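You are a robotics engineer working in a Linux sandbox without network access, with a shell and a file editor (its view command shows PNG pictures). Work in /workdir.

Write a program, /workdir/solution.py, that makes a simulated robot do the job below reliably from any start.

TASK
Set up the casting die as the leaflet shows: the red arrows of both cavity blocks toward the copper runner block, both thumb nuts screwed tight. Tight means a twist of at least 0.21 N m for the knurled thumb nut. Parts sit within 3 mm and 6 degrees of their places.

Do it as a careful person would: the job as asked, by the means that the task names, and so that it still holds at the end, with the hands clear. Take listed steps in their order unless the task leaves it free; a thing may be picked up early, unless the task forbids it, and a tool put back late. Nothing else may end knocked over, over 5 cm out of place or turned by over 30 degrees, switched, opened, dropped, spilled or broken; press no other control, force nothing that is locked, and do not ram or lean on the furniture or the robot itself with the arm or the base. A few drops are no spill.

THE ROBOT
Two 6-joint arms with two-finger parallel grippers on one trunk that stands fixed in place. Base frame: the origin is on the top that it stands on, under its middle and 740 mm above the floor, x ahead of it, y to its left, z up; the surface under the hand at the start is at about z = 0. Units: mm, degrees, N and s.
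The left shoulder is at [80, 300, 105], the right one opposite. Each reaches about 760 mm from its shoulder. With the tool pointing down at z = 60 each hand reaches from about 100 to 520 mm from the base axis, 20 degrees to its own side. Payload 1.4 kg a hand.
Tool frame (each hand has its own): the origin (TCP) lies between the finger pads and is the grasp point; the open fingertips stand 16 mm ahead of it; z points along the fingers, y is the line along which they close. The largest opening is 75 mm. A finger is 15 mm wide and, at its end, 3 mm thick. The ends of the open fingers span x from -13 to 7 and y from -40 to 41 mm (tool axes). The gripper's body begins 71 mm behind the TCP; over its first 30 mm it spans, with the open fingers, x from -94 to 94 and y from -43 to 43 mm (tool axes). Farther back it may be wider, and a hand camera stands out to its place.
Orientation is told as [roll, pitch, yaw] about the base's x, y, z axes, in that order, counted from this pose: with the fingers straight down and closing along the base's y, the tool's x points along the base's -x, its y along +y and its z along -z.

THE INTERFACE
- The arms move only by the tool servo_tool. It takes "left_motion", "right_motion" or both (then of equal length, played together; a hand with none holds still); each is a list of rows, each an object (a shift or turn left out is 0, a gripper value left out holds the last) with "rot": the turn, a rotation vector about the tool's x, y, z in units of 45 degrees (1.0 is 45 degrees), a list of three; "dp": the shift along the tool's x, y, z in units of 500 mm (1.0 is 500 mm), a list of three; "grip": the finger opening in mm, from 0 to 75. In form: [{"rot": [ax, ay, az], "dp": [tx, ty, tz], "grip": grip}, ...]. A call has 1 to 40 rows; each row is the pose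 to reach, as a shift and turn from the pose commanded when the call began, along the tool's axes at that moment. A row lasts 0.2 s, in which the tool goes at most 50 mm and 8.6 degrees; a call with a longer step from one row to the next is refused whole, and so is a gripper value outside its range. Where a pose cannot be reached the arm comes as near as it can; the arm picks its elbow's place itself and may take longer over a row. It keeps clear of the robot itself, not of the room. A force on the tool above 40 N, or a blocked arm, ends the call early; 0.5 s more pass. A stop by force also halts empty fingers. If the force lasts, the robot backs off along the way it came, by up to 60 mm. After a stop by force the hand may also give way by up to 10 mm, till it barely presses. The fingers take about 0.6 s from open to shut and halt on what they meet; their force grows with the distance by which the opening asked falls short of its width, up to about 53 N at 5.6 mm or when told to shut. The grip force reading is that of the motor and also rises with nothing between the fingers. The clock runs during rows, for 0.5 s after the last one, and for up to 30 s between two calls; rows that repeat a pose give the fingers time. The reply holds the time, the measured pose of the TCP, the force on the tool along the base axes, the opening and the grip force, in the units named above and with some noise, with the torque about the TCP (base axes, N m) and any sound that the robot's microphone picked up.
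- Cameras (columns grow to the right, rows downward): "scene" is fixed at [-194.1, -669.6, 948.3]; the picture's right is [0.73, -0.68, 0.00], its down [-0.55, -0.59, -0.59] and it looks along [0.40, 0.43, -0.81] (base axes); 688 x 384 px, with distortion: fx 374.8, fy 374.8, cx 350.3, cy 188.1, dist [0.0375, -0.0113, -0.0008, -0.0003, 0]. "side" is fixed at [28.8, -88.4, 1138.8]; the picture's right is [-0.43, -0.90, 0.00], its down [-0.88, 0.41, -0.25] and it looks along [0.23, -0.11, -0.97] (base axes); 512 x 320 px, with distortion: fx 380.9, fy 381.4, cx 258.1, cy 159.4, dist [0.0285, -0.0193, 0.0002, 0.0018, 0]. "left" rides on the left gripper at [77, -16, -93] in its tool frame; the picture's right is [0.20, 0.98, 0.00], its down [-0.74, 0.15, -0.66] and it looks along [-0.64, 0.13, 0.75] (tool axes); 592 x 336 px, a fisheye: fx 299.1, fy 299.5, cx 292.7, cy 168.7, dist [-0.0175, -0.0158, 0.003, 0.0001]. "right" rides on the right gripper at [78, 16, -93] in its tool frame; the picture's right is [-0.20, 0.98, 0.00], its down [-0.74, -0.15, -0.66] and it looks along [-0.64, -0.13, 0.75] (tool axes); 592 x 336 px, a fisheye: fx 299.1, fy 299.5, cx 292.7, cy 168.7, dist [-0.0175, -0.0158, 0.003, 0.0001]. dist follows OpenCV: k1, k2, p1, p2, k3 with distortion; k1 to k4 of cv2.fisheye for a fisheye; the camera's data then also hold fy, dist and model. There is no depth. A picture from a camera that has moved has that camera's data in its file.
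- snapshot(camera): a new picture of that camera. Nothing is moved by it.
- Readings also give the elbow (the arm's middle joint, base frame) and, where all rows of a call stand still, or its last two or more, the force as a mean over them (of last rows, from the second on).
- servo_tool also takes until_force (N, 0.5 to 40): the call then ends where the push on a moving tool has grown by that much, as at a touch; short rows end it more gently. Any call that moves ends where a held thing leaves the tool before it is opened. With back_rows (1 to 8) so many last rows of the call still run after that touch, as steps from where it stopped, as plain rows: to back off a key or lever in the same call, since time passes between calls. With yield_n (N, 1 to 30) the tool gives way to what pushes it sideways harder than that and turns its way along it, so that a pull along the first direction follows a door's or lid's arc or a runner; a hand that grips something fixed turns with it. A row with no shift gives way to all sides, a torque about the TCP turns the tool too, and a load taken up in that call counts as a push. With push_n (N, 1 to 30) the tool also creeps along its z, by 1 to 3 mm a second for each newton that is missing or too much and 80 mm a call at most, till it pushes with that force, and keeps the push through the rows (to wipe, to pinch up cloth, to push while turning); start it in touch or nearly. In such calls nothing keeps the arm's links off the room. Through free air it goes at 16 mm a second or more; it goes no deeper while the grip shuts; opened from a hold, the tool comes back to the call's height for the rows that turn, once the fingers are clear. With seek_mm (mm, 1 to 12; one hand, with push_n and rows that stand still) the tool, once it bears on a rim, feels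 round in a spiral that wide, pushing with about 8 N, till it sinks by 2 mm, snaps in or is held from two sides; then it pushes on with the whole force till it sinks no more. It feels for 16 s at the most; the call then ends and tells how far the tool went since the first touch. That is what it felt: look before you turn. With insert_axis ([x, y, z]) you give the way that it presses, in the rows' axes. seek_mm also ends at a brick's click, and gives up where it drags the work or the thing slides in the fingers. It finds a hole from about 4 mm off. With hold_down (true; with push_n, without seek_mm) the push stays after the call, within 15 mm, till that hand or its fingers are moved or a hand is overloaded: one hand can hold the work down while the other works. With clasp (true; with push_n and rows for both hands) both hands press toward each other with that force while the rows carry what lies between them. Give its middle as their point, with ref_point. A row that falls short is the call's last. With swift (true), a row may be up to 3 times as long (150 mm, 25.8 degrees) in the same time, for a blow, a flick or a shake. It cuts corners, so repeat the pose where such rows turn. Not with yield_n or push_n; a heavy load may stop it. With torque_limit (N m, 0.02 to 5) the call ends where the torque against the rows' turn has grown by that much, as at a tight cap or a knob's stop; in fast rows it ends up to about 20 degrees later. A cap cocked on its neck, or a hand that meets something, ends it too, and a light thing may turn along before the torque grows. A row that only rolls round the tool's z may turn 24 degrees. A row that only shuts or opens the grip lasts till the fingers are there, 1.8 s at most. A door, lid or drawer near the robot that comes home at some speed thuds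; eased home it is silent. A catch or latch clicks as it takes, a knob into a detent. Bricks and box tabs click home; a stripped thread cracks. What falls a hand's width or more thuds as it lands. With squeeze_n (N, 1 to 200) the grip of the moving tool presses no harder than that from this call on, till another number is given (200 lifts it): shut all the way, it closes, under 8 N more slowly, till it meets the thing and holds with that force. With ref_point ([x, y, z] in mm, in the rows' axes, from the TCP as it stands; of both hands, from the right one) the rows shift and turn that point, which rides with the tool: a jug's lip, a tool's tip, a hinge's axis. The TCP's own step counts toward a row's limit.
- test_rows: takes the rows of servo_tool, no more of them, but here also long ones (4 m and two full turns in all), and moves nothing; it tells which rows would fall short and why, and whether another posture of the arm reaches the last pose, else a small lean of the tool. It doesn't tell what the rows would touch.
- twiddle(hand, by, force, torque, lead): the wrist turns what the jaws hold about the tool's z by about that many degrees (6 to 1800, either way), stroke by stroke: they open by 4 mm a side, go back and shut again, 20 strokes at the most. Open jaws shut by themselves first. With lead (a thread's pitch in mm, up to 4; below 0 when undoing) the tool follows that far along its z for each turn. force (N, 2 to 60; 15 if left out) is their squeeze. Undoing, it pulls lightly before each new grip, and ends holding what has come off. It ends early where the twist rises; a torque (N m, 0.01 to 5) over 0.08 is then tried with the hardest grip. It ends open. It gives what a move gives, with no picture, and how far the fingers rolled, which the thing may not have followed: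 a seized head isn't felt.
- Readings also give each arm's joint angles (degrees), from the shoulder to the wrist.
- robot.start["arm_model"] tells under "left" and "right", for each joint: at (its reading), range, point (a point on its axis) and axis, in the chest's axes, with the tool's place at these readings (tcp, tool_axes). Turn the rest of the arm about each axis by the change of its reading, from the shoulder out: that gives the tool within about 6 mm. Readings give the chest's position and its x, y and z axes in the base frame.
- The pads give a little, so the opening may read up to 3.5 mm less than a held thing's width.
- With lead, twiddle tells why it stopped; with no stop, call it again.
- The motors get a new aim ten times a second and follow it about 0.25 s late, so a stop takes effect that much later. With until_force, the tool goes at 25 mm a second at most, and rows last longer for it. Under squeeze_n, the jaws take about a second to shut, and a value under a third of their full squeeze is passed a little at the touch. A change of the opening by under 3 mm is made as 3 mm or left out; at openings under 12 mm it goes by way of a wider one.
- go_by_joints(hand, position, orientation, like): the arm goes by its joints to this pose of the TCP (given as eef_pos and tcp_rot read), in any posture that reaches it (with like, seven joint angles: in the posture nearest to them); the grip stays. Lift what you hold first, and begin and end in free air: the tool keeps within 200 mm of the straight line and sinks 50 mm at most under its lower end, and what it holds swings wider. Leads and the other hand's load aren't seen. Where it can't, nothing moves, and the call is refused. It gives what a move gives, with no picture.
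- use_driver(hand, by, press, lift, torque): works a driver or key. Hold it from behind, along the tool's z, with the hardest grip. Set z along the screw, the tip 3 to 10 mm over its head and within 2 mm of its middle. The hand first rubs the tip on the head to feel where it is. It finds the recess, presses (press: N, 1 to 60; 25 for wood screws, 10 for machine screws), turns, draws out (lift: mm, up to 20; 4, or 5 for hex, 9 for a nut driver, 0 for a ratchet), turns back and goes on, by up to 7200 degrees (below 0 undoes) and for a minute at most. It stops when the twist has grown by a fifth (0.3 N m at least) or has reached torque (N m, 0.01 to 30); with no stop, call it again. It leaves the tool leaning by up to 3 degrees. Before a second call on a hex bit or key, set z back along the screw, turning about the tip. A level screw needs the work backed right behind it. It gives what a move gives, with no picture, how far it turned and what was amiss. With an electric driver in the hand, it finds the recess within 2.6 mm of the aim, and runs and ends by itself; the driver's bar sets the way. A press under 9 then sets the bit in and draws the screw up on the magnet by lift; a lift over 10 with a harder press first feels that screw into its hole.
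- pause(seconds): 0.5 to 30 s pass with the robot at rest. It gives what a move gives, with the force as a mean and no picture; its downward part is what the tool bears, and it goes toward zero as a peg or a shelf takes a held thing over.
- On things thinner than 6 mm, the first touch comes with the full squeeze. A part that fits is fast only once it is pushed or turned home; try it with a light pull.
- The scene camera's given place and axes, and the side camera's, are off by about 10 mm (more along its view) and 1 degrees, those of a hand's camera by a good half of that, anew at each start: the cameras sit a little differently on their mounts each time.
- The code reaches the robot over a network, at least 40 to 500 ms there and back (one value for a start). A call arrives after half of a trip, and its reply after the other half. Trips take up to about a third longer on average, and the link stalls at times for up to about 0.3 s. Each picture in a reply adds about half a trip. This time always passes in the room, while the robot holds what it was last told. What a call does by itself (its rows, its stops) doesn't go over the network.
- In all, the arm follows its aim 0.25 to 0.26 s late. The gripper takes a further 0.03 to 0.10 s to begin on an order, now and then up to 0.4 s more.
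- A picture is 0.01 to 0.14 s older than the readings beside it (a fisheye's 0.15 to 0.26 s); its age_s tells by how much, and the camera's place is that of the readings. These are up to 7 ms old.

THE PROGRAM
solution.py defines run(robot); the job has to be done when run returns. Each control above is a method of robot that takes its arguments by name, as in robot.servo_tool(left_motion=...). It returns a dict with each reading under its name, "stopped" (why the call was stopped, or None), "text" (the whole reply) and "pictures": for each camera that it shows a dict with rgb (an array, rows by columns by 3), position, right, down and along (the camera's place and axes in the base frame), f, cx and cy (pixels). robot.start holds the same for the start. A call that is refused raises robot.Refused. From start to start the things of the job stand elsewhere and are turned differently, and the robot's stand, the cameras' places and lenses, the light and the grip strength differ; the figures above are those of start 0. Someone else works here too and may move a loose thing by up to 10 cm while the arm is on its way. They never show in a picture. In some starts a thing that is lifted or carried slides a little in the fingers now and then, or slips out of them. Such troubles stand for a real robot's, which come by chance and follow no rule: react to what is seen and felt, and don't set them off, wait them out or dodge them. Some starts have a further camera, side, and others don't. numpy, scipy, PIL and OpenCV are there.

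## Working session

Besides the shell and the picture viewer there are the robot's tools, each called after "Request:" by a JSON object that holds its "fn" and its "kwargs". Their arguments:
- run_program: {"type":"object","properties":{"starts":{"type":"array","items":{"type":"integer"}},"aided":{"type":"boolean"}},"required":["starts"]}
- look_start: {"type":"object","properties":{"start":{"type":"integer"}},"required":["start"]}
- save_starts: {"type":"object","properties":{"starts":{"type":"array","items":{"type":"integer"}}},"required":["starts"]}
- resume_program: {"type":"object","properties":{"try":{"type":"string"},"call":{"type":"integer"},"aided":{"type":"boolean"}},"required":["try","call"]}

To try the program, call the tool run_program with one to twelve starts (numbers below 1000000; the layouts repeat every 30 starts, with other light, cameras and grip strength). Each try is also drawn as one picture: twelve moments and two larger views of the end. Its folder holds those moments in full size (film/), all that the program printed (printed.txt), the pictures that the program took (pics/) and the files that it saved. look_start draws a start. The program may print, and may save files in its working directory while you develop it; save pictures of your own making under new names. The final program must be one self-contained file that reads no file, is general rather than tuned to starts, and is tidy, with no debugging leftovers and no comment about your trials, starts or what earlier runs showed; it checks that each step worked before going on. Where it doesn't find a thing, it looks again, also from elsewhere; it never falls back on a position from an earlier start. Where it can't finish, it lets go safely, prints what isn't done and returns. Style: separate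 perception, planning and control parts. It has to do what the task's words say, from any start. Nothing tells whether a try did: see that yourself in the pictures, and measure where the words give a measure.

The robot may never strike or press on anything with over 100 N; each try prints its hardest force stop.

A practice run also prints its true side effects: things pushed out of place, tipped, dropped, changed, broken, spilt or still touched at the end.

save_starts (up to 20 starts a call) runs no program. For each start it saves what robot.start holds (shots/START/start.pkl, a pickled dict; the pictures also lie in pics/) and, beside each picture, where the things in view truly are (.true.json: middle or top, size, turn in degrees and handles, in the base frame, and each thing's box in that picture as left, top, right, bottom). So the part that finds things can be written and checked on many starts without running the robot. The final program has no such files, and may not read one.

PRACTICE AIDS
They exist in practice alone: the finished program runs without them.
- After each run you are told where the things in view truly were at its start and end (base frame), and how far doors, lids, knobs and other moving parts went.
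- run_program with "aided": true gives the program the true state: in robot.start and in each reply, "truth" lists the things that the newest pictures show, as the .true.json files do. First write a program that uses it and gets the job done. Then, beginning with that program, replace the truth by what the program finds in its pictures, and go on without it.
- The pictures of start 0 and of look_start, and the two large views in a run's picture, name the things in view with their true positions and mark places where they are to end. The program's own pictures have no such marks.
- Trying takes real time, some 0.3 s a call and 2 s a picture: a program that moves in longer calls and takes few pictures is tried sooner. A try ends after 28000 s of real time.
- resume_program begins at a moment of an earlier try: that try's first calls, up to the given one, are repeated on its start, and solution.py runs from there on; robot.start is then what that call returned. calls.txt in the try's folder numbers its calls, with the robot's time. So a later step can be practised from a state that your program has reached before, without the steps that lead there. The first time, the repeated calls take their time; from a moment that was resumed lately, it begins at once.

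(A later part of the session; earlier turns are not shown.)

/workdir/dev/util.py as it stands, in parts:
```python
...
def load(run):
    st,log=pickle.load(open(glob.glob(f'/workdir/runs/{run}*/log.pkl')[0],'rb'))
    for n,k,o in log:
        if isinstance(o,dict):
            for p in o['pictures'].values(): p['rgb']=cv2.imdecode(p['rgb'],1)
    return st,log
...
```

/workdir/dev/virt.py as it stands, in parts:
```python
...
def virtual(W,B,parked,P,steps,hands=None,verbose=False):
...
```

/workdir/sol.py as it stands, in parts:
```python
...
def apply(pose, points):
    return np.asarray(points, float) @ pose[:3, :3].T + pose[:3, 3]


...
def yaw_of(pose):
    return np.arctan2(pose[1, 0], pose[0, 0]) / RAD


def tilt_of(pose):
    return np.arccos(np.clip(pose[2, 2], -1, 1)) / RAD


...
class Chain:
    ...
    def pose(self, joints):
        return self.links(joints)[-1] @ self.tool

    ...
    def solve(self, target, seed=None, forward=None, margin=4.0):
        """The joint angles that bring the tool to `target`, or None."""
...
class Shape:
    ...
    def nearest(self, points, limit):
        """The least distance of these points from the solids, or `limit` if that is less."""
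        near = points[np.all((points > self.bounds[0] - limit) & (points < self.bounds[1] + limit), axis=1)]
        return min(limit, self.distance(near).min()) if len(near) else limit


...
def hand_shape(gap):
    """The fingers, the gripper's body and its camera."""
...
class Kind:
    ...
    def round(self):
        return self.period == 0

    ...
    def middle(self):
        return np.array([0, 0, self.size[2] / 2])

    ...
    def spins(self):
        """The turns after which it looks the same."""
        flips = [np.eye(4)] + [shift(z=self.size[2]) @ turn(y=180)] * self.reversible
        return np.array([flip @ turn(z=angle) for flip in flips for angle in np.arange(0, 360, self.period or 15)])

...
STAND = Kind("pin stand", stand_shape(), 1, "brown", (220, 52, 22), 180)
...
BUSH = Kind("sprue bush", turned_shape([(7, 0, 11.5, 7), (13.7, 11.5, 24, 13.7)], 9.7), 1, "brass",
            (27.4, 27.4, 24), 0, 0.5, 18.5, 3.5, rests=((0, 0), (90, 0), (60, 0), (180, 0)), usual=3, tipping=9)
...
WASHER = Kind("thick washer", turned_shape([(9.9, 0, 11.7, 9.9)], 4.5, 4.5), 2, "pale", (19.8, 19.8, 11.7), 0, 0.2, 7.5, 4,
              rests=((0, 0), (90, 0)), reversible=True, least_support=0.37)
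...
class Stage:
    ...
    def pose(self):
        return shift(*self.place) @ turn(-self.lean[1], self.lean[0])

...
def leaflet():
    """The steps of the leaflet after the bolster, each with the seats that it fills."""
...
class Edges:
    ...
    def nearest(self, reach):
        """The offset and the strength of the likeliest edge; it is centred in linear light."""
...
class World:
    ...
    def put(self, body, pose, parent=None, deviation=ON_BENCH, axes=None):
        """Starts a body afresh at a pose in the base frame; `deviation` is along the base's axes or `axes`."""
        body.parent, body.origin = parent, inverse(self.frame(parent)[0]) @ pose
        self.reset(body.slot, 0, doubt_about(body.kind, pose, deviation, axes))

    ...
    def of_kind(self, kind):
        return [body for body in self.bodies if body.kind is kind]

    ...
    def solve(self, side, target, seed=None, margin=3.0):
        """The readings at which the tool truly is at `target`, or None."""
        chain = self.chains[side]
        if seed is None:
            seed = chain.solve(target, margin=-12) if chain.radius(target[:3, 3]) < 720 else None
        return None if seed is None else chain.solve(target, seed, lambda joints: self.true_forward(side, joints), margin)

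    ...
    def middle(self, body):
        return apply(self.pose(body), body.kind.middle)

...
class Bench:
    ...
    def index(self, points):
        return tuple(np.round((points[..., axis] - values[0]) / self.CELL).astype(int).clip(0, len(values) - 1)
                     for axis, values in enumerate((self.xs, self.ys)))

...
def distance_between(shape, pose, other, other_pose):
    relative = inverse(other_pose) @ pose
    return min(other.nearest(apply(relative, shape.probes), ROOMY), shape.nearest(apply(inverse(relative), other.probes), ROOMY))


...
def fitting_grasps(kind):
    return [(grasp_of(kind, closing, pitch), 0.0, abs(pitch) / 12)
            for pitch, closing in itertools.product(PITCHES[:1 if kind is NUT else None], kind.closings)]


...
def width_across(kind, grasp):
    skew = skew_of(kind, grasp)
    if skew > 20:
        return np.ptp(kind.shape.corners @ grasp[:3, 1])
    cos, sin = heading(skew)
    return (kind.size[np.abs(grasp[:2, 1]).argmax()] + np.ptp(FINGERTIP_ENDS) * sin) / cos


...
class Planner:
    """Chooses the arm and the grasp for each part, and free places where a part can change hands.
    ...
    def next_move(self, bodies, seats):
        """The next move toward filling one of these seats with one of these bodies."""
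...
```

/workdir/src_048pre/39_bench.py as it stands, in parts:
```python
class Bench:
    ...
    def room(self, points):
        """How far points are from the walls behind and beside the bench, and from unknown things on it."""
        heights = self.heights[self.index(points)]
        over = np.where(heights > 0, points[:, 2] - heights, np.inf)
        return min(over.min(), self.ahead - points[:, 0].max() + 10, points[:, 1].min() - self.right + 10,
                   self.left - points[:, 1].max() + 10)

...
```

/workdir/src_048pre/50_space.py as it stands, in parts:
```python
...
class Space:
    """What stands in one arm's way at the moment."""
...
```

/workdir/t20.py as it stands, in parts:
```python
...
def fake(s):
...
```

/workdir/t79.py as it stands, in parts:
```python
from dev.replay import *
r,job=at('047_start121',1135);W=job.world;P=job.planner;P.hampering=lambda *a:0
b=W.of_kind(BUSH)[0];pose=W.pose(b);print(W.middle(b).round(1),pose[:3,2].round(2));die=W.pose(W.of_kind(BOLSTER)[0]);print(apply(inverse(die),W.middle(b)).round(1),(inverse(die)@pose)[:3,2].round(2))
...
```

```bash
cd /workdir && export OMP_NUM_THREADS=1 && cat > t84.py <<'E'
from dev.replay import *
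import time
np.set_printoptions(precision=1,suppress=True,linewidth=220)
r,job=at('047_start121','1135')
W=job.world
job.planner.hampering=lambda *a:0
t=time.time()
b=[b for b in W.of_kind(BUSH)];
for i in range(4):
    m=job.planner.next_move(b,W.free_seats);print(m.body.kind.name,m.side,m.seat and 'seat',round(m.cost,1),m.goal[:3,3],round(tilt_of(m.goal)),'width',round(m.width,1),m.askew,round(time.time()-t))
    if m.seat: break
    W.put(m.body,m.goal)
E
python3 t84.py; cat t20.py | head -40
```

```text
sprue bush right None 18.0 [ 277.9 -248.2   13.7] 90 width 24.0 True 7
sprue bush right None 12.6 [ 280. -260.    0.] 0 width 27.4 False 7
sprue bush right seat 7.6 [291.3 -58.5  48.2] 0 width 27.4 False 13
from t15 import *
def fake(s):
    st=pickle.load(open(f'shots/{s}/start.pkl','rb'));arms,W=setup(st)
    T={}
    for f in sorted(glob.glob(f'shots/{s}/pics/*true.json')):
        for t in json.load(open(f))['things']: T[(t['name'],tuple(t['centre']))]=t
    for t in T.values():
        k=NAME[t['name']];pose=shift(*t['centre'])@turn(z=t['yaw'])@turn(y=t['tilt'] if t['tilt']>10 else 0)@shift(*-k.middle)
        if k is BOLSTER: pose[2,3]=0
        if k is STAND: pose[2,3]=0
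        W.add(k,pose)
    if not W.of_kind(BOLSTER): W.add(BOLSTER,flat(*pickle.load(open('v/bol.pkl','rb'))[s],-90))
    if not W.of_kind(STAND) and len(W.of_kind(PILLAR))==2:
        a,b=sorted((W.pose(x)[:3,3] for x in W.of_kind(PILLAR)),key=lambda p:p[0]);d=(b-a)/length(b-a)
        W.add(STAND,flat(*(a+85*d)[:2],np.arctan2(d[1],d[0])/RAD))
    bo=W.pose(W.of_kind(BOLSTER)[0])[:3,3]
    B=Bench();d=B.cells-bo;B.wood=(abs(d[...,1])<700)&(d[...,0]<435)&(d[...,0]>-395);B.other=~B.wood
    leaf=(abs(d[...,1])<200)&(d[...,0]>225);B.wood&=~leaf;B.other|=leaf;B.top=B.wood;B.find_clutter(W);B.ahead=bo[0]+435;B.left=bo[1]+700;B.right=bo[1]-700
    parked={}
    for a in arms.values(): W.set_posture(a.side,a.chain.solve(a.chain.polar(0,170,150)),np.zeros(6))
    for s_,a in arms.items():
        ps=[a.chain.solve(a.chain.polar(v[0]*(1 if s_=='left' else -1),170,150)) for v in PARKINGS];sp=Space(W,B,s_)
        parked[s_]=max(ps,key=lambda j:sp.room(j,OPEN)[0])
    for s_ in SIDES: W.set_posture(s_,parked[s_],np.zeros(6))
    return arms,W,B,parked
exec(open('dev/virt.py').read())
def one(s):
    arms,W,B,parked=fake(s);P=Planner(W,B,parked,lambda *a:0.);t=time.process_time()
    o=virtual(W,B,parked,P,leaflet())
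    return f"{s} {time.process_time()-t:.0f}s {o}"
if __name__=='__main__':
    from multiprocessing import Pool
    for o in Pool(2).imap(one,map(int,sys.argv[1:])): print(o,flush=True)
```

```bash
cd /workdir && cat src/62_hand.py src/64_fitting.py
```

```text
# ======================================================================================
# Control: one hand
# ======================================================================================

NUDGED = np.array([1.5, 1.5, 0.05, 0.05, 0.05, 1.5])
MISPLACED = np.array([8, 8, 0, 0, 0, 8])
IN_HAND = np.array([1.2, 0.3, 1.2, 0.7, 2.5, 0.7])
HELD_ASKEW = np.array([2.5, 1.0, 2.0, 5, 5, 6])


class Hand:
    """An arm with its camera: it looks, takes parts and puts them down."""

    def __init__(self, arm, world, eyes, bench):
        self.arm, self.side, self.world, self.eyes, self.bench = arm, arm.side, world, eyes, bench
        self.load, self.held_gap = None, 0.0

    def sync(self):
        self.world.set_posture(self.side, *self.arm.posture)

    def picture(self):
        data = self.arm.robot.snapshot(camera=self.side)["pictures"][self.side]
        picture = Picture(data, self.side, self.arm.posture, self.arm.gap)
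        self.eyes.enter(picture)
        return picture

    def look(self, *bodies):
        """Takes a picture and follows these bodies in it, and those round them."""
        self.last = self.picture()
        eye = self.world.camera(self.side)[0][:3, 3]
        others = [body for body in self.world.bodies
                  if body not in bodies and length(self.world.pose(body)[:3, 3] - eye) < 260 + body.kind.size[0] / 2]
        self.last.shown = self.eyes.follow(self.last, [*others, *bodies])
        return self.last.shown

    def make_sure_of(self, body):
        if not self.look(body).get(body, True) and not body.fitted:
            self.world.shake(body, MISPLACED)
            if not self.eyes.follow(self.last, [body]).get(body):
                raise Trouble(f"the {body.kind.name} isn't where it was", body)

    def posture_for(self, tool, near=True):
        """The posture for a pose of the tool; at a joint's limit the tool leans a little."""
        for lean, angle in [(0, 0), *itertools.product((2, 4, 7), range(0, 360, 45))]:
            joints = self.world.solve(self.side, tool @ turn(*lean * heading(angle)), self.arm.goal if near else None, margin=1.0)
            if joints is not None:
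                return joints
        raise Barred(f"the {self.side} arm can't reach a pose")

    def holding(self, pose):
        """The tool's pose at which the load is at this pose."""
        return pose @ inverse(self.world.pose(self.load)) @ self.world.pose(self.side)

    @property
    def carried(self):
        """The load's shape and its pose in the hand, or None."""
        return self.load and (self.load.kind.shape, inverse(self.holding(np.eye(4))))

    def check(self, finished):
        self.sync()
        if self.load and self.arm.gap < self.held_gap - 4:
            body, self.load = self.load, None
            body.fallen = True
            self.arm.bear(0.0)
            raise Trouble(f"the {body.kind.name} slipped out of the hand", body)
        if not finished:
            raise Trouble(f"the {self.side} arm was stopped: {self.arm.reply['stopped']}")

    def open_to(self, opening):
        """Sets the empty fingers to an opening. Where it is cramped, the hand rises before they spread."""
        arm = self.arm
        if not self.load and abs(opening - arm.gap) > 3.5:
            room = min(Space(self.world, self.bench, self.side).room(arm.goal, opening))
            if opening > arm.gap and (room < 8 or arm.near_itself(arm.goal)):
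                self.fly(raised(arm.goal, 0.5))
            self.check(arm.grip(opening))

    def way_to(self, joints, opening=None):
        """The corners of a free way to a posture, or None. The robot's guard goes by the opening that a move begins with."""
        arm = self.arm
        arm.realign()
        if opening and arm.near_itself(joints):
            self.open_to(opening)
        return Space(self.world, self.bench, self.side).route(
            arm.goal, joints, max(arm.gap, opening or 0), self.carried, lambda corners: not arm.test(arm.path_by(corners))[0])

    def fly(self, joints, opening=None, corners=None):
        corners = corners or self.way_to(joints, opening)
        if corners is None:
            raise Barred(f"there is no free way for the {self.side} arm")
        self.check(self.arm.travel(corners, opening))
        self.arm.realign()

    def ease(self, *tools, **manner):
        """Goes slowly through these poses of the tool, in straight lines."""
        corners, start = [], self.world.true_forward(self.side, self.arm.goal)[0]
        for tool in tools:
            twist = to_twist(inverse(start) @ tool)
            count = 1 + int(max(length(twist[:3]) / 15, length(twist[3:]) / 2.5))
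            corners += [self.posture_for(start @ from_twist(twist * (k + 1) / count)) for k in range(count)]
            start = tool
        self.check(self.arm.creep(corners, **manner))

    def settle(self, *tools, stride=3.0, shake=1.9):
        """Like `ease`, for a pose in free air; what the arm then lacks tells how much it droops."""
        self.ease(*tools, stride=stride, shake=shake, fading=18)
        self.arm.learn()

    def take(self, move):
        """Grips the move's body and lifts it."""
        world, body, kind = self.world, move.body, move.body.kind
        depth, lift = (measure(kind, world.pose(body), move.grasp) for measure in (depth_of, lift_for))

        def above(height):
            return shift(z=height) @ world.pose(body) @ move.grasp

        self.fly(self.posture_for(above(lift), near=False), move.opening)
        world.shake(body, IN_SEAT if body.fitted else NUDGED)
        self.make_sure_of(body)
        self.settle(above(depth + 9), stride=4)
        self.make_sure_of(body)
        for tries, shake in enumerate((1.9, 1.9, 2.2, 2.6, 2.6)):
            self.settle(above(0), shake=shake)
            self.look(body)
            miss = to_twist(inverse(above(0)) @ world.pose(self.side))
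            if np.all(np.abs(miss[:3]) < np.array([1.2, 2.0, 1.5]) * (1 + 0.5 * (tries > 1))):
                break
        if np.any(np.abs(miss[:3]) > (3.5, 4.5, 3.5)):
            raise Trouble(f"the {self.side} hand doesn't get to the {kind.name}")
        self.check(self.arm.grip(0))
        if not move.holds_at(self.arm.gap):
            body.fallen = True
            raise Trouble(f"the fingers closed to {self.arm.gap} mm on the {kind.name}", None if body.fitted else body)
        lifted, tool = above(lift), world.pose(self.side)
        world.put(body, tool @ from_twist(-miss * (1, 0, 1, 0, 1, 0)) @ inverse(move.grasp), self.side,
                  HELD_ASKEW if move.askew else IN_HAND, tool)
        self.load, self.held_gap = body, self.arm.gap
        self.arm.bear(kind.weight, inverse(move.spin @ move.grasp)[:3, 3])
        self.ease(lifted, stride=3, fading=2)

    def see_load(self, *others):
        """Looks where the load is in the hand; it may have slid."""
        if not self.look(self.load, *others).get(self.load, True):
            raise Trouble(f"the {self.load.kind.name} isn't seen in the hand")

    def release(self):
        """Takes all strain off the load and lets go of it where it stands."""
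        self.arm.bear(0.0)
        self.arm.goal = self.arm.joints.copy()
        self.check(self.arm.creep([], shake=1.4, fading=5))
        self.check(self.arm.grip(self.arm.gap + 10))
        self.load = None

    def back_off(self):
        """After a trouble: eases an empty grip and rises straight up till the hand is in free air."""
        self.sync()
        if np.abs(self.arm.joints - self.arm.goal).max() > 2.5:
            self.arm.goal = self.arm.joints.copy()
        if not self.load and self.arm.squeeze > 3:
            self.arm.grip(self.arm.gap + 11)
        space = Space(self.world, self.bench, self.side)
        start = self.world.pose(self.side)
        for height in range(0, 100, 10):
            joints = self.world.solve(self.side, shift(z=height) @ start, self.arm.goal, margin=1.0)
            if joints is None:
                height -= 10
                break
            if min(space.room(joints, self.arm.gap, self.carried)) > 16:
                break
        for aside in [(0, 0), *(10 * heading(angle) for angle in range(0, 360, 45))] if height > 0 else []:
            with contextlib.suppress(Barred):
                return self.ease(shift(*aside, height) @ start, stride=3, fading=2)

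    def put_down(self, move):
        """Sets the load on the bench; returns whether it has surely come to rest as planned."""
        body, goal = self.load, move.goal @ move.spin
        aim = tipped(body.kind, goal, move.grasp)
        lift = shift(z=lift_for(body.kind, goal, move.grasp))
        self.fly(self.posture_for(self.holding(lift @ aim), near=False))
        seen = self.look(body).get(body, True)
        self.ease(self.holding(aim), push=2 * DOWN, fading=0, stay=2)
        off = (self.world.pose(body) - aim)[:2, 3]
        self.release()
        self.world.put(body, shift(*off) @ move.goal, None, ON_BENCH * (0.3, 0.3, 1, 1, 1, 0.5))
        self.ease(lift @ self.world.pose(self.side), stride=4, fading=2)
        return self.look(body).get(body, True) and seen and aim is goal and not move.askew and not toppled(move.goal)
# ======================================================================================
# Control: fitting a part into the die
# ======================================================================================

JOSTLED = np.array([0.3, 0.3, 0, 0, 0, 0.15])
AIMS_BEYOND = (0, 0, 2.5, -2.5, 0, 4, -4, 0)    # for each attempt; a seat's distance is what a picture tells worst


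class Fitting:
    """Brings the part that a hand holds into its seat."""

    def __init__(self, hand, move):
        self.hand, self.world, self.body, self.seat, self.spin = hand, hand.world, move.body, move.seat, move.spin
        self.die, self.bias = self.world.die, np.zeros(2)

    @property
    def frame(self):
        return shift(*self.bias) @ self.world.goal_of(self.seat)

    def tool_for(self, pose):
        return self.hand.holding(self.frame @ pose @ self.spin)

    def offset(self):
        """The twist by which the part is off its seat."""
        return to_twist(inverse(self.frame) @ self.world.pose(self.body) @ inverse(self.spin))

    def hover_for(self, stages):
        first = stages[0]
        x = self.seat.lane[-1][0] or first.place[0]
        return Stage((x, first.place[1], self.seat.lane[-1][2]), first.lean).pose

    def ways(self):
        """The variants of the seat's stages that the arm can play, the roomiest first."""
        hand, rated = self.hand, []
        space = Space(self.world, hand.bench, hand.side)
        for variant in self.seat.variants:
            for share in (1.0, 0.6, 0.0):
                stages = [stage.mapped(variant, share) for stage in self.seat.stages]
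                postures = [self.world.solve(hand.side, self.tool_for(pose), hand.arm.goal, margin=3.5)
                            for pose in (self.hover_for(stages), stages[0].pose)]
                if all(joints is not None for joints in postures):
                    room = min(*space.room(postures[1], hand.arm.gap), 8)
                    if room > 1 or not share:
                        rated.append((30 * share + room + min(hand.arm.chain.slack(postures[0]), 15) / 3, stages))
                        break
        return [stages for _, stages in sorted(rated, key=lambda pair: -pair[0])[:4]]

    def approach(self):
        hand = self.hand
        hand.fly(hand.posture_for(self.tool_for(shift(*self.seat.lane[0])), near=False))
        self.world.shake(self.die, JOSTLED)
        hand.see_load(self.die)
        hand.settle(*(self.tool_for(shift(*point)) for point in self.seat.lane[:-1]), stride=4)

    def attempt(self, stages):
        """One try at the fit; returns whether the part went in."""
        hand, hover = self.hand, self.hover_for(stages)
        hand.ease(self.tool_for(shift(*self.seat.lane[-1])), stride=3, fading=0)
        for _ in range(3):
            hand.settle(self.tool_for(hover))
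            hand.see_load(self.die)
            if np.all(np.abs(self.offset() - to_twist(hover))[:3] < (1.2, 1.2, 2.5)):
                break
        for stage in stages:
            hand.ease(self.tool_for(stage.pose), push=self.frame[:3, :3] @ stage.push, stay=stage.stay, stride=2,
                      fading=2 * (stage is stages[-1]))
            if stage is stages[-1]:
                hand.see_load(self.die)
            if self.offset()[2] > stage.ceiling:
                return False
        return length(self.offset()[:2]) < 3

    def insert(self):
        self.approach()
        sight = (self.frame - self.world.camera(self.hand.side)[0])[:2, 3]
        for beyond, stages in zip(AIMS_BEYOND, itertools.cycle(self.ways())):
            self.bias = beyond * sight / length(sight)
            with contextlib.suppress(Barred):
                if self.attempt(stages):
                    return
        raise Trouble(f"the {self.body.kind.name} doesn't go in")

    def let_go(self):
        height = self.offset()[2] if self.body.kind is NUT else 0.0
        self.bias = np.zeros(2)
        self.hand.release()
        self.world.fit(self.body, self.seat, height)

    def leave(self):
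        """Lets go and draws back; returns whether the part is seen in its place."""
        hand, out = self.hand, self.tool_for(shift(z=self.seat.lane[0][2]))
        self.let_go()
        hand.ease(out, stride=4, fading=2)
        return hand.look(self.body).get(self.body, True)
```

```bash
cd /workdir && export OMP_NUM_THREADS=1 && cat dev/virt.py | head -40; cat dev/x10.py | head -30; (timeout 560 python3 t20.py $(seq 0 29) > t20.out 2>&1; cut -c1-260 t20.out)
```

```text
import time
def _short(k): return k.name.split()[-1][:3] if 'block' not in k.name else k.name[:3]
def virtual(W,B,parked,P,steps,hands=None,verbose=False):
    out=[]
    for seats in steps:
        for i in range(9):
            free=[x for x in seats if not x.body];bodies=[b for b in W.of_kind(seats[0].kind) if not b.fitted]
            if not free or not bodies: break
            t1=time.process_time()
            try: m=P.next_move(bodies,free)
            except Trouble: out.append('FAIL '+seats[0].kind.name+str([W.pose(b)[:2,3].round() for b in bodies])+f'({time.process_time()-t1:.0f}s)');break
            t1=time.process_time()-t1;k=m.body.kind
            sp=Space(W,B,m.side,m.body,parked);pose=W.pose(m.body);g=m.goal@m.spin
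            q0=W.solve(m.side,shift(z=lift_for(k,pose,m.grasp))@pose@m.grasp)
            q1=W.solve(m.side,(m.goal@shift(*m.seat.lane[0])@m.spin if m.seat else shift(z=lift_for(k,g,m.grasp))@tipped(k,g,m.grasp))@m.grasp)
            r=sp.route(q0,q1,m.width,(k.shape,inverse(m.grasp))) if q0 is not None and q1 is not None else None
            r0=Space(W,B,m.side,None,parked).route(parked[m.side],q0,m.opening) if q0 is not None else None
            pitch=180-tilt_of(pose@m.grasp)
            if verbose or r is None or r0 is None or not m.seat or pitch>25 or m.cost>13 or m.body.fitted:
                out.append(f"{_short(k)}:{m.side[0]}p{pitch:.0f}c{m.cost:.0f}s{m.strain:.0f}"+('' if m.seat else f'R{tilt_of(m.goal):.0f}')+('T' if m.body.fitted else '')+('A' if m.askew else '')+('NOROUTE' if r is None else '')+('NOGO' if r0 is None else '')+(f'({t1:.0f}s)' if t1>6 else ''))
            W.put(m.body,m.goal)
            for x in seats:
                if x.body is m.body: x.body=None
            if m.seat: m.seat.body=m.body;m.body.fitted=True
        else: out.append('LOOP')
    return ' '.join(out)
import pickle
def run(robot):
    job=Job(robot);job.scout.survey();save(job,'s');W=job.world;rng=np.random.default_rng(int(abs(W.bodies[0].origin[1,3])*100));notes=[]
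    order=[b for k in (NUT,WASHER,CORE,BUSH,CONE,PILLAR,COPPER,CAVITY,COVER) for b in W.of_kind(k)[:1 if k in (CAVITY,COVER) else 2]]
    for b in order:
        try:
            pose=W.pose(b)
            if tilt_of(pose)>20 or pose[0,3]<120: continue
            m=job.planner.direct(b,pose,pose)
            if not m or m.cost>11 or job.scout.hand(m.side).arm.hampering(m.postures[0]): continue
            h=job.scout.hand(m.side);h.take(m)
            for _ in range(40):
                tool=shift(*rng.normal(0,12,2),rng.uniform(25,75))@W.pose(m.side)@turn(rng.uniform(-30,30),rng.uniform(-45,45));q=W.solve(m.side,tool,h.arm.goal)
                if q is not None and q[2]<115 and min(Space(W,job.planner.bench,m.side).room(q,OPEN,h.carried))>10: break
            else: q=h.arm.goal
            h.fly(q);h.load=None;h.arm.bear(0.);h.arm.grip(OPEN);h.sync();W.lose(b);robot.pause(seconds=1.5)
            pics=job.scout.look_round(b.origin[:3,3]);n=len(robot.log)
            save((job,b,[(p.side,p.posture,p.gap) for p in pics]),f'd{n}')
            W.bodies.append(b);W.put(b,pose)
        except Trouble as t:
            print(b.kind.name,t)
            for h in job.hands.values(): h.back_off()
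0 36s cop:lp10c10s3R0 cov:rp20c14s5
1 38s 
2 43s cop:lp20c11s3R0 cav:lp0c12s2R0 nut:lp0c12s3R0
3 40s cor:rp10c14s10 cor:lp30c18s4R0 bus:rp8c22s3R90 bus:rp38c10s5R0
4 40s cav:lp10c19s3R0 cav:rp0c13s5 cav:rp20c13s7 cor:rp10c14s8 cov:rp30c10s5 con:rp0c5s2R0
5 42s cop:lp0c11s2R0 cov:rp30c11s5 bus:rp37c13s8 was:rp30c9s6(6s)
6 51s cav:rp10c14s3R0 cor:lp37c25s8R0 pil:lp10c8s4T con:rp0c5s2R0 nut:rp0c14s3
7 48s cop:lp37c14s5R0 cov:rp0c13s3R0 bus:lp37c13s8(7s) was:lp37c10s6(10s) was:lp42c14s8
8 54s cav:lp30c9s6 cav:rp20c17s4R0 bus:lp5c7s4R0 was:rp30c12s8(7s) nut:rp0c12s3R0
9 60s cor:rp20c14s9 cov:rp30c11s6 pil:lp0c5s3T bus:rp10c13s2R0(9s) con:lp30c8s4 was:lp37c11s6
10 61s cop:lp0c10s2R0 cor:lp30c16s8 cov:rp30c11s5 nut:rp37c14s4R0
11 52s pil:rp37c10s6(7s) was:lp30c9s6(6s)
12 56s cav:lp30c15s3R0 cor:rp20c18s3R0 cor:rp30c19s4R0 pil:rp37c11s6 was:lp37c10s7(6s)
13 63s pil:lp0c6s3T bus:rp0c12s2R0(10s) con:rp37c9s5
14 43s cov:rp37c26s5R0 nut:rp0c6s3R0 bus:rp38c12s4R0
15 35s cor:lp30c12s9 cor:rp0c14s8 cov:rp20c15s5 nut:lp0c13s3R0
16 52s cor:lp37c20s5R0 cor:rp30c11s7 cor:rp20c17s4R0 cov:rp30c15s5 was:lp0c15s3R0(9s)
17 41s cor:lp10c15s3R0 was:rp30c11s6(6s)
18 46s cor:lp0c14s3R0 cov:lp0c13s3R0 cov:rp30c29s7R0 bus:rp20c10s6R0 bus:rp30c13s6(7s) was:rp37c11s6(9s) was:rp37c13s7
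19 47s pil:rp30c10s6
20 58s cov:lp30c11s5 pil:rp30c9s6(9s) pil:lp0c5s2T pil:rp30c9s6 nut:lp37c14s4R0
21 45s cor:rp0c13s8 pil:rp37c10s6(7s) nut:lp0c13s3
```

```bash
cd /workdir && export OMP_NUM_THREADS=1 && (timeout 500 python3 t20.py $(seq 22 29) 2>&1 | cut -c1-260)
```

```text
22 62s cor:rp30c18s4R0 pil:lp0c6s3T bus:rp20c14s4R0(10s) con:rp37c9s5 nut:lp30c16s3R0
23 49s cor:rp37c19s8 cov:rp10c14s4 bus:rp37c11s7(6s) was:rp42c25s7R0(9s)
24 44s was:rp37c10s6(7s)
25 46s pil:lp30c10s5(8s) pil:rp37c10s6 con:lp0c5s3R0
26 31s cav:rp0c13s5 cav:rp0c16s5 cor:lp0c14s9 FAIL thick washer[array([ 380., -520.])](5s)
27 51s cav:rp0c14s3R0 pil:lp10c8s4T(7s)
28 62s cav:lp30c12s6 cor:rp10c17s4R0 cov:lp30c11s5 pil:rp30c9s6(8s) pil:lp0c5s2T pil:rp30c9s6 was:lp30c10s6(6s) nut:rp0c12s3R0
29 66s cav:lp20c20s6R0 pil:lp0c5s3T con:lp0c5s2R0 bus:rp0c12s2R0(10s) nut:rp0c13s3R0
```

```bash
cd /workdir && cat src/60_arm.py; cat build.py
```

```text
# ======================================================================================
# Control: one arm
# ======================================================================================

DITHER = np.array([0.55, 1.25, -1.05, 0.7, 0.9, 0.85])
DROOP = np.array([0.0, 0.22, 0.15, 0, 0, 0])
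STIFFNESS = np.array([80, 80, 80, 10, 10, 10]) * RAD    # N m a degree
JOINT_FRICTION_TORQUE = 0.06                            # what the reading shows of it in a roll, N m
FULL_SQUEEZE = 200
MOST_ROWS = 40
DOWN = np.array([0.0, 0.0, -1.0])


class Arm:
    """Plays joint paths through servo_tool and keeps track of what was commanded.

    `aim` is the last command and `goal` the readings that it was meant to bring about. They differ
    by how far the joints give way to the load's `weight`, to a `push`, and by their `droop`.
    After a move that fell short the arm is `adrift`: its last command is known only roughly.
    """

    def __init__(self, robot, side):
        self.robot, self.side = robot, side
        self.chain = Chain(robot.start, side)
        self.read(robot.start)
        self.aim, self.goal, self.droop = self.joints.copy(), self.joints.copy(), DROOP.copy()
        self.push, self.adrift = np.zeros(3), False
        self.tested = []
        self.bear(0.0)

    def call(self, control, **arguments):
        try:
            self.read(getattr(self.robot, control)(**arguments))
        except self.robot.Refused as refusal:
            self.goal = self.joints.copy()
            raise Trouble(f"a move of the {self.side} arm was refused: {refusal}") from refusal

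    def read(self, reply):
        """Takes in a reply. The joint angles and the tool's pose are rounded, so both are used."""
        joints = np.array(reply[f"{self.side}_joint angles"])[MOVING_JOINTS]
        self.reading = shift(*reply[f"{self.side}_eef_pos"])
        self.reading[:3, :3] = Rotation.from_euler("xyz", reply[f"{self.side}_tcp_rot"], degrees=True).as_matrix()
        self.reading = self.reading @ TOOL_DOWN
        pose, twists = self.chain.forward(joints)
        weights = np.array([0.5, 0.5, 0.5, 1, 1, 1])
        design = np.vstack([adjoint(inverse(pose)) @ twists * weights[:, None], np.eye(6)])
        misfit = np.concatenate([to_twist(inverse(pose) @ self.reading) * weights, np.zeros(6)])
        self.joints = joints + np.linalg.lstsq(design, misfit, rcond=None)[0]
        self.gap, self.squeeze = reply[f"{self.side}_finger_gap"], reply[f"{self.side}_finger_force"]
        self.force, self.torque = reply[f"{self.side}_contact_force"], reply[f"{self.side}_ft_torque"]
        self.reply = reply

    @property
    def posture(self):
        """The joint angles, and how far each trails its command."""
        return self.joints.copy(), self.goal - self.joints

    def bear(self, weight, point=(0, 0, 0)):
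        """Tells about what the load weighs, and where its foot is in the tool's frame."""
        self.weight, self.weight_doubt, self.point = weight, (0.3 * weight) ** 2, point

    def give(self, joints, force):
        """How far the joints give way to a force on the load."""
        pose, twists = self.chain.forward(joints)
        moments = twists[:3] / RAD + np.cross(twists[3:].T, apply(pose, self.point)).T
        return force @ moments / 1000 / STIFFNESS

    def command_for(self, joints, push):
        return joints - self.droop + self.give(joints, push - self.weight * DOWN)

    def learn(self):
        """Puts what the arm lacks after coming to rest in free air down to its load and its droop."""
        lack, pattern = self.joints - self.goal, self.give(self.joints, DOWN)
        gain = pattern / (0.25 * FRICTION_LAG) ** 2
        self.weight_doubt /= 1 + self.weight_doubt * gain @ pattern
        more = self.weight_doubt * gain @ lack
        self.weight += more
        self.droop += 0.2 * (lack - more * pattern)

    def jump(self, joints):
        """Goes by go_by_joints, after which the commanded pose is known again."""
        aim = joints - DROOP + self.give(joints, -self.weight * DOWN)
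        target = self.chain.pose(aim)
        angles = Rotation.from_matrix((target @ TOOL_DOWN)[:3, :3]).as_euler("xyz", degrees=True)
        self.call("go_by_joints", hand=self.side, position=target[:3, 3].tolist(), orientation=angles.tolist(),
                  like=np.insert(aim, 2, 0.0).tolist())
        self.aim, self.goal, self.droop = aim, np.array(joints), DROOP.copy()
        self.push, self.adrift = np.zeros(3), False

    def realign(self):
        """To be called in free air. That the robot has cut a command short may show only in where the arm comes to rest."""
        slack = FRICTION_LAG + 1.1 + 0.4 * np.abs(self.give(self.goal, self.weight * DOWN))
        if self.adrift or np.any(np.abs(self.joints - self.goal) > slack) or np.abs(self.droop - DROOP).max() > 0.55:
            with contextlib.suppress(Trouble):
                self.jump(self.goal)

    def rows(self, path, grip=None):
        start, twists = inverse(self.chain.pose(self.aim)), [np.zeros(6)]
        for joints in path:
            twist = to_twist(start @ self.chain.pose(joints))
            if length(twist[3:] - twists[-1][3:]) > 180:
                twist[3:] *= 1 - 360 / length(twist[3:])
            twists.append(twist)
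        extra = {} if grip is None else {"grip": float(np.clip(grip, 0, OPEN))}
        return [{"dp": (twist[:3] / 500).tolist(), "rot": (twist[3:] / 45).tolist(), **extra} for twist in twists[1:]]

    def near_itself(self, joints):
        """Whether the robot's guard against meeting itself may be in the way at a posture."""
        place = self.chain.pose(joints)[:2, 3]
        return joints[2] > 112 or length(place) < 200 or length(place - self.chain.foot[:2] * (1, -1)) < 330

    def test(self, path):
        """The indices of the rows that would fall short, and whether the last one can't be reached at all."""
        if not any(map(self.near_itself, path)):
            return [], False
        picked = np.unique(np.linspace(0, len(path) - 1, MOST_ROWS).round().astype(int))
        text = self.robot.test_rows(**{f"{self.side}_motion": self.rows(np.array(path)[picked])})["text"]
        short = re.search(r"short: row ([\d, ]+)", text)
        return [picked[int(number) - 1] for number in re.findall(r"\d+", short[1])] if short else [], "no clear" in text

    def known_hampering(self, joints, gap):
        """What the guard is known to cost at a posture with the fingers this far open, or None."""
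        costs = (cost for other, width, cost in self.tested if np.abs(other - joints).max() < 1.5 and abs(width - gap) < 4)
        return next(costs, None) if self.near_itself(joints) else 0.0

    def hampering(self, joints):
        """What the guard costs at a posture with the fingers as they are: nothing, some if it cuts the tremor, or inf."""
        cost = self.known_hampering(joints, self.gap)
        if cost is None:
            way = [raised(self.aim, 0.5), *np.linspace(raised(self.aim, 1), raised(joints, 1), 12),
                   *(raised(joints, share) for share in (0.7, 0.4, 0.2, 0.1))]
            wide, narrow = ([joints + size * DITHER, joints, joints - size * DITHER, joints] for size in (2.5, 1.1))
            short, barred = self.test([self.command_for(row, np.zeros(3)) for row in way + narrow + wide])
            astray = short and short[0] < len(way) - 3
            cost = np.inf if barred or (short and not astray and short[0] < len(way + narrow)) else 2.0 * bool(short)
            self.tested.append((joints, self.gap, cost))
        return cost

    def play(self, path, grip=None, **options):
        """Commands these postures, one a row unless that is too far; returns whether all of them were played."""
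        path = [joints for start, end in zip([self.aim, *path], path) for joints in self.chain.steps(start, end, 49)]
        for first in range(0, len(path), MOST_ROWS):
            piece = path[first:first + MOST_ROWS]
            self.call("servo_tool", **{f"{self.side}_motion": self.rows(piece, grip)}, **options)
            if self.reply["stopped"]:
                self.aim, self.goal = self.joints.copy(), self.joints.copy()
                return False
            if "out of reach" in self.reply["text"]:
                self.aim, self.goal, self.adrift = self.command_for(self.joints, self.push), self.joints.copy(), True
                raise Barred(f"the {self.side} arm fell short of a pose")
            self.aim = np.array(piece[-1])
        return True

    def play_any(self, paths, goal, push, grip, **options):
        """Plays the first of these paths to a goal that the robot would finish."""
        for path in paths:
            short, barred = self.test(path)
            if barred:
                break
            if not short:
                self.goal, self.push = np.array(goal), np.array(push, float)
                return self.play(path, grip, **options)
        raise Barred(f"the {self.side} arm would meet the robot itself")

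    def path_by(self, corners, push=(0, 0, 0), stride=30):
        """The commands for going briskly by these postures; each joint is led by as much as its friction holds it back."""
        path = []
        for start, end in zip([self.goal, *corners], corners):
            lead = np.clip((end - start) / 0.5, -1, 1) * FRICTION_LAG * 0.9
            path += [self.command_for(joints, np.array(push)) + lead for joints in self.chain.steps(start, end, stride)]
        return path + path[-1:] * 4

    def travel(self, corners, grip=None, push=(0, 0, 0), stride=30):
        return self.play_any([self.path_by(corners, push, stride)], corners[-1], push, grip)

    def creep(self, corners, stride=2.5, shake=1.7, fading=12, push=(0, 0, 0), stay=0, grip=None, **options):
        """Goes slowly by these postures while a small tremor, which fades at the end, undoes the friction.

        Meanwhile the push changes to `push`; then the tremor goes on for `stay` rows.
        """
        path, goal = [], [self.goal, *corners][-1]
        for start, end in zip([self.goal, *corners], corners):
            path += list(self.chain.steps(start, end, stride))
        path += [goal] * max(int(length(self.push - push) / 1.5) + 1 - len(path), 0)
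        path = [self.command_for(*row) for row in zip(path, np.linspace(self.push, push, len(path) + 1)[1:])]
        sizes = np.concatenate([np.full(len(path) + stay, shake), np.linspace(shake, 0.6, fading), [0] * (1 + 2 * (0 < fading < 8))])
        path += path[-1:] * (len(sizes) - len(path))
        tremors = (np.outer(np.minimum(sizes, most) * (-1) ** np.arange(len(sizes)), DITHER) for most in (shake, 1.3, 0.8, 0))
        return self.play_any((path + tremor for tremor in tremors), goal, push, grip, **options)

    def grip(self, opening, squeeze=FULL_SQUEEZE):
        return self.play([self.aim] * 2, opening, squeeze_n=squeeze)
import glob,sys
def build(out,extra=(),skip=()):
    parts=[open(f).read().strip('\n') for f in sorted(glob.glob('/workdir/src/*.py')) if not any(s in f for s in skip)]
    parts+=[open(f).read() for f in extra]
    open(out,'w').write('\n\n\n'.join(parts)+'\n')
if __name__=='__main__':
    build('/workdir/sol.py')
    if len(sys.argv)>1: build('/workdir/solution.py',[a for a in sys.argv[1:] if a!='final'])
```

```bash
cd /workdir && export OMP_NUM_THREADS=1 && ls -d runs/*start{26,56,86,116,146}* 2>/dev/null; grep -h "TAKE thick" runs/*start{56,86}*/trace.txt | tail -6; cat > t85.py <<'E'
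from t20 import *
arms,W,B,parked=fake(26)
for b in W.bodies: print(b.kind.name,W.middle(b).round(),round(yaw_of(W.pose(b))))
E
python3 t85.py
```

```text
runs/030_start56
runs/036_start56
runs/042_start86
401 TAKE thick washer left pitch 0 cost 8.3 5.4 seat [262.5 318.1 -0.0]
432 TAKE thick washer right pitch 0 cost 8.4 4.9 seat [392.9 -518.6 -0.0]
449 TAKE thick washer right pitch 0 cost 8.2 4.7 seat [392.2 -520.1 -0.0]
479 TAKE thick washer left pitch 0 cost 8.3 5.5 seat [262.1 316.8 -0.0]
copper runner block [406. 249.  19.] 58
cavity block [ 46. 126.  10.] -143
slot core [512. 320.  10.] 121
cover block [258. 159.   6.] 117
thick washer [260. 319.   6.] -3
cavity block [ 238. -244.   10.] 15
slot core [ 342. -314.   10.] -176
cover block [116. -47.   6.] 146
thick washer [ 380. -520.    6.] 45
guide pillar [ 271. -458.   35.] -90
guide pillar [ 321. -457.   35.] -90
clamp plate [411. -90.   6.] 78
pouring cone [ 323. -378.   18.] -38
thumb nut [145.  92.   7.] -55
thumb nut [ 160. -141.    7.] 67
pin stand [ 356. -457.   11.] -90
bolster [285. -70.  11.] -90
```

```bash
cd /workdir && export OMP_NUM_THREADS=1 && cat > t85.py <<'E'
from t20 import *
np.set_printoptions(precision=1,suppress=True,linewidth=220)
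arms,W,B,parked=fake(26)
P=Planner(W,B,parked,lambda *a:0.)
print(virtual(W,B,parked,P,leaflet(),verbose=True))
b=[b for b in W.of_kind(WASHER) if not b.fitted][0]
P.known={}
sp=Space(W,B,'right',b,parked)
for g,c,s in fitting_grasps(WASHER)[:6]:
    for spin in WASHER.spins[:8]:
        tool=W.pose(b)@spin@g;q=W.solve('right',tool,None,margin=4.5)
        print(round(yaw_of(tool)),None if q is None else (q,np.round(sp.room(q,width_across(WASHER,g)+11),1)))
    break
print(len(WASHER.spins),WASHER.size,STAND.size)
E
python3 t85.py; cat src/50_space.py | head -75; cat src/39_bench.py
```

```text
cop:lp10c7s5 cav:rp0c13s5 cav:rp0c16s5 cor:rp0c10s8 cor:lp0c14s9 cov:lp0c7s5 cov:rp20c10s5 pil:rp0c5s3 pil:rp10c7s4 pla:rp0c8s4 con:rp20c13s3 was:lp0c8s5(8s) FAIL thick washer[array([ 380., -520.])](5s) nut:lp0c6s3 nut:rp0c6s2
-135 (array([-28.1,  31.9,  88.3,  60.1,  90.5, -73.1]), array([-10.6,   3.6]))
-120 (array([-27.8,  29.5,  92.1,  58.8,  90.5, -87.8]), array([-10.6,   3.6]))
-105 (array([ -28. ,   27.1,   95.7,   57.5,   90.5, -103. ]), array([-10.6,   3.7]))
-90 None
-75 None
-60 None
-45 None
-30 None
48 (19.8, 19.8, 11.7) (220, 52, 22)
# ======================================================================================
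# Planning: free space
# ======================================================================================

MAST = mast_shape()
ROOMY = 25.0
LINK_RADIUS = 42.0
HIGH_POSTURE = np.array([0.0, -5, 85, 80, 90, 0])


def raised(joints, share):
    return joints + (HIGH_POSTURE - joints) * share * np.array([0, 1, 1, 1, 1, 0])


def distance_between(shape, pose, other, other_pose):
    relative = inverse(other_pose) @ pose
    return min(other.nearest(apply(relative, shape.probes), ROOMY), shape.nearest(apply(inverse(relative), other.probes), ROOMY))


class Space:
    """What stands in one arm's way at the moment."""

    def __init__(self, world, bench, side, without=None, parked=None):
        """The body `without` is left out; with `parked`, the other arm is taken to be in its posture there."""
        self.world, self.bench, self.side, self.chain = world, bench, side, world.chains[side]
        self.things = [(body.kind.shape, world.pose(body))
                       for body in world.bodies if body.parent != side and body is not without]
        other = opposite(side)
        posture = parked[other] if parked else world.postures[other][0]
        self.things.append((hand_shape(OPEN), world.true_forward(other, posture)[0]))
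        self.other_spine = world.chains[other].spine(posture)
        self.middles = np.array([apply(pose, np.mean(shape.bounds, axis=0)) for shape, pose in self.things])
        self.radii = np.array([length(np.ptp(shape.bounds, axis=0)) / 2 for shape, _ in self.things])

    def room_of(self, shape, pose):
        """How far a shape is from everything but the bench's top."""
        points = apply(pose, shape.probes)
        room = min(self.world.trunk.nearest(points, ROOMY), self.bench.room(points),
                   cdist(points[::3], self.other_spine).min() - LINK_RADIUS)
        for index in np.flatnonzero(cdist(self.middles, points[::3]).min(axis=1) < self.radii + ROOMY):
            room = min(room, distance_between(shape, pose, *self.things[index]))
        return room

    def room(self, joints, gap, load=None):
        """The room round the arm, its hand and its load (a shape and its pose in the hand), and the room below them."""
        tool = self.world.true_forward(self.side, joints)[0]
        spine, hand = self.chain.spine(joints), hand_shape(2 * round(gap / 2))
        flanks = (spine[2:, None] + LINK_RADIUS * np.array([[1, 0, 0], [0, 1, 0], [0, -1, 0], [0, 0, -1]])).reshape(-1, 3)
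        room = min(self.bench.room(flanks), cdist(spine, self.other_spine).min() - 2 * LINK_RADIUS,
                   MAST.nearest(spine, 2 * LINK_RADIUS) - LINK_RADIUS + 10)
        below = np.inf
        for shape, pose in [(hand, tool)] + ([(load[0], tool @ load[1])] if load else []):
            room = min(room, self.room_of(shape, pose),
                       shape.nearest(apply(inverse(pose), spine[:7]), 2 * LINK_RADIUS) - LINK_RADIUS + 12)
            below = min(below, apply(pose, shape.corners)[:, 2].min())
        return room, below

    def room_along(self, corners, gap, load, enough):
        """The least room on the straight ways between postures; near both ends less is needed."""
        path = np.vstack([corners[:1]] + [self.chain.steps(a, b, 22) for a, b in zip(corners, corners[1:])])
        places = np.array([self.chain.pose(joints)[:3, 3] for joints in path])
        turned = np.minimum(np.abs(path - path[0]).max(axis=1), np.abs(path - path[-1]).max(axis=1))
        away = np.maximum(cdist(places, places[[0, -1]]).min(axis=1), turned)
        least = ROOMY
        for index in np.random.default_rng(0).permutation(np.arange(1, len(path) - 1)):
            least = min(least, min(self.room(path[index], gap, load)) + max(0, 16 - away[index] / 3))
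            if least < enough:
                break
        return least

    def route(self, start, end, gap, load=None, passes=None):
        """Postures that lead from one to another in free air, the lowest way first; None if there is none.

        `passes` tells whether the robot would go by such postures.
        """
class Bench:
    """A map of where the bench's wood shows, and of where something stands that is not followed."""

    CELL = 10.0

    def __init__(self):
        self.xs, self.ys = np.arange(-250, 850, self.CELL), np.arange(-1100, 1100, self.CELL)
        self.cells = np.stack(np.meshgrid(self.xs, self.ys, [0.0], indexing="ij"), axis=-1)[:, :, 0]
        self.wood = np.zeros(self.cells.shape[:2], bool)
        self.other, self.top = np.zeros_like(self.wood), np.zeros_like(self.wood)
        self.heights = np.zeros(self.wood.shape)
        self.ahead, self.right, self.left = 450.0, -420.0, 420.0

    def forget(self):
        self.wood[:] = self.other[:] = False

    def take(self, picture, eyes):
        camera = inverse(eyes.world.camera(picture.side)[0])
        covered = cv2.dilate((picture.blind | eyes.covered(picture, eyes.world.bodies)).astype(np.uint8), np.ones((3, 3))) > 0
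        wood = cv2.medianBlur(picture.colours(picture.grey)["wood"].astype(np.uint8), 5) > 0
        points = apply(camera, self.cells)
        pixels = picture.project(points)
        seen = (np.linalg.norm(points, axis=2) < 620) & ~picture.lookup(covered, pixels)
        self.wood |= seen & picture.lookup(wood, pixels)
        self.other |= seen & ~picture.lookup(wood, pixels)
        self.top = cv2.morphologyEx(self.wood.astype(np.uint8), cv2.MORPH_OPEN, np.ones((3, 3))) > 0
        if self.top.any():
            x, y, _ = self.cells[self.top].T
            self.ahead = max(np.percentile(x, 99.5), 450)
            self.right, self.left = min(np.percentile(y, 0.3), -420), max(np.percentile(y, 99.7), 420)

    def find_clutter(self, world):
        """Gives what is neither wood nor followed a height; the wider it is, the higher it may be.

        Its front may lean back, but its sides are taken to be upright.
        """
        clutter = self.other & ~self.wood
        for foot, reach in [(chain.foot, (60, 125)) for chain in world.chains.values()] + [(np.zeros(3), (70, 70))]:
            clutter &= np.any(np.abs(self.cells - foot)[..., :2] > reach, axis=2)
        clutter[self.xs < 100] = False
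        clutter = cv2.morphologyEx(clutter.astype(np.uint8), cv2.MORPH_OPEN, np.ones((2, 2)))
        clutter = cv2.morphologyEx(clutter, cv2.MORPH_CLOSE, np.ones((4, 4))) * (clutter | ~self.top)
        depth = cv2.distanceTransform(clutter, cv2.DIST_L2, 3) * self.CELL
        depth = np.where(self.cells[..., 0] > 400, cv2.dilate(depth, np.ones((1, 25))), depth)
        self.heights = np.where(clutter, np.minimum(10 + 2.2 * depth, 330), 0)

    def index(self, points):
        return tuple(np.round((points[..., axis] - values[0]) / self.CELL).astype(int).clip(0, len(values) - 1)
                     for axis, values in enumerate((self.xs, self.ys)))

    def room(self, points):
        """How far points are from the walls behind and beside the bench, and from unknown things on it."""
        heights = self.heights[self.index(points)]
        over = np.where(heights > 0, points[:, 2] - heights, np.inf)
        return min(over.min(), self.ahead - points[:, 0].max() + 10, points[:, 1].min() - self.right + 10,
                   self.left - points[:, 1].max() + 10)

    def bare(self, radius):
        """The places round which the wood shows for so far."""
        wood = cv2.morphologyEx(self.wood.astype(np.uint8), cv2.MORPH_CLOSE, np.ones((2, 2)))
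        return self.cells[cv2.distanceTransform(wood, cv2.DIST_L2, 3) * self.CELL > radius]
```

```bash
cd /workdir && export OMP_NUM_THREADS=1 && cat > t85.py <<'E'
from t20 import *
np.set_printoptions(precision=1,suppress=True,linewidth=220)
arms,W,B,parked=fake(26)
b=[b for b in W.of_kind(WASHER)][1]
sp=Space(W,B,'right',b,parked)
g=fitting_grasps(WASHER)[0][0]
tool=W.pose(b)@g;q=W.solve('right',tool,None,margin=4.5);print(q,sp.room(q,31))
hand=hand_shape(30);pts=apply(tool,hand.probes)
print('bench',B.room(pts),'trunk',W.trunk.nearest(pts,25))
for (sh,po),bb in zip(sp.things,[x for x in W.bodies if x is not b]):
    d=distance_between(hand,tool,sh,po)
    if d<25: print(bb.kind.name,po[:3,3],d)
print(B.ahead,B.left,B.right,B.heights[B.index(pts)].max())
E
python3 t85.py; python3 - <<'E'
import json,glob
for f in sorted(glob.glob('/workdir/shots/26/pics/*true.json')):
    for t in json.load(open(f))['things']:
        if t['name'] in('thick washer','pin stand','sprue bush'): print(f[-22:],t['name'],t['centre'],t['tilt'])
E
```

```text
[-28.1  31.9  88.3  60.1  90.5 -73.1] (np.float64(-10.574983202313382), np.float64(3.649976066540612))
bench 165.24769132100266 trunk 25
pin stand [ 356. -457.    0.] -10.575000000000003
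720.0 630.0 -770.0 0.0
ics/000_left.true.json thick washer [260.0, 319.0, 6.0] 0
ics/000_left.true.json thick washer [380.0, -520.0, 6.0] 0
cs/000_right.true.json thick washer [260.0, 319.0, 6.0] 0
cs/000_right.true.json thick washer [380.0, -520.0, 6.0] 0
cs/000_scene.true.json thick washer [260.0, 319.0, 6.0] 0
cs/000_scene.true.json thick washer [380.0, -520.0, 6.0] 0
ics/000_side.true.json thick washer [260.0, 319.0, 6.0] 0
ics/000_side.true.json thick washer [380.0, -520.0, 6.0] 0
```

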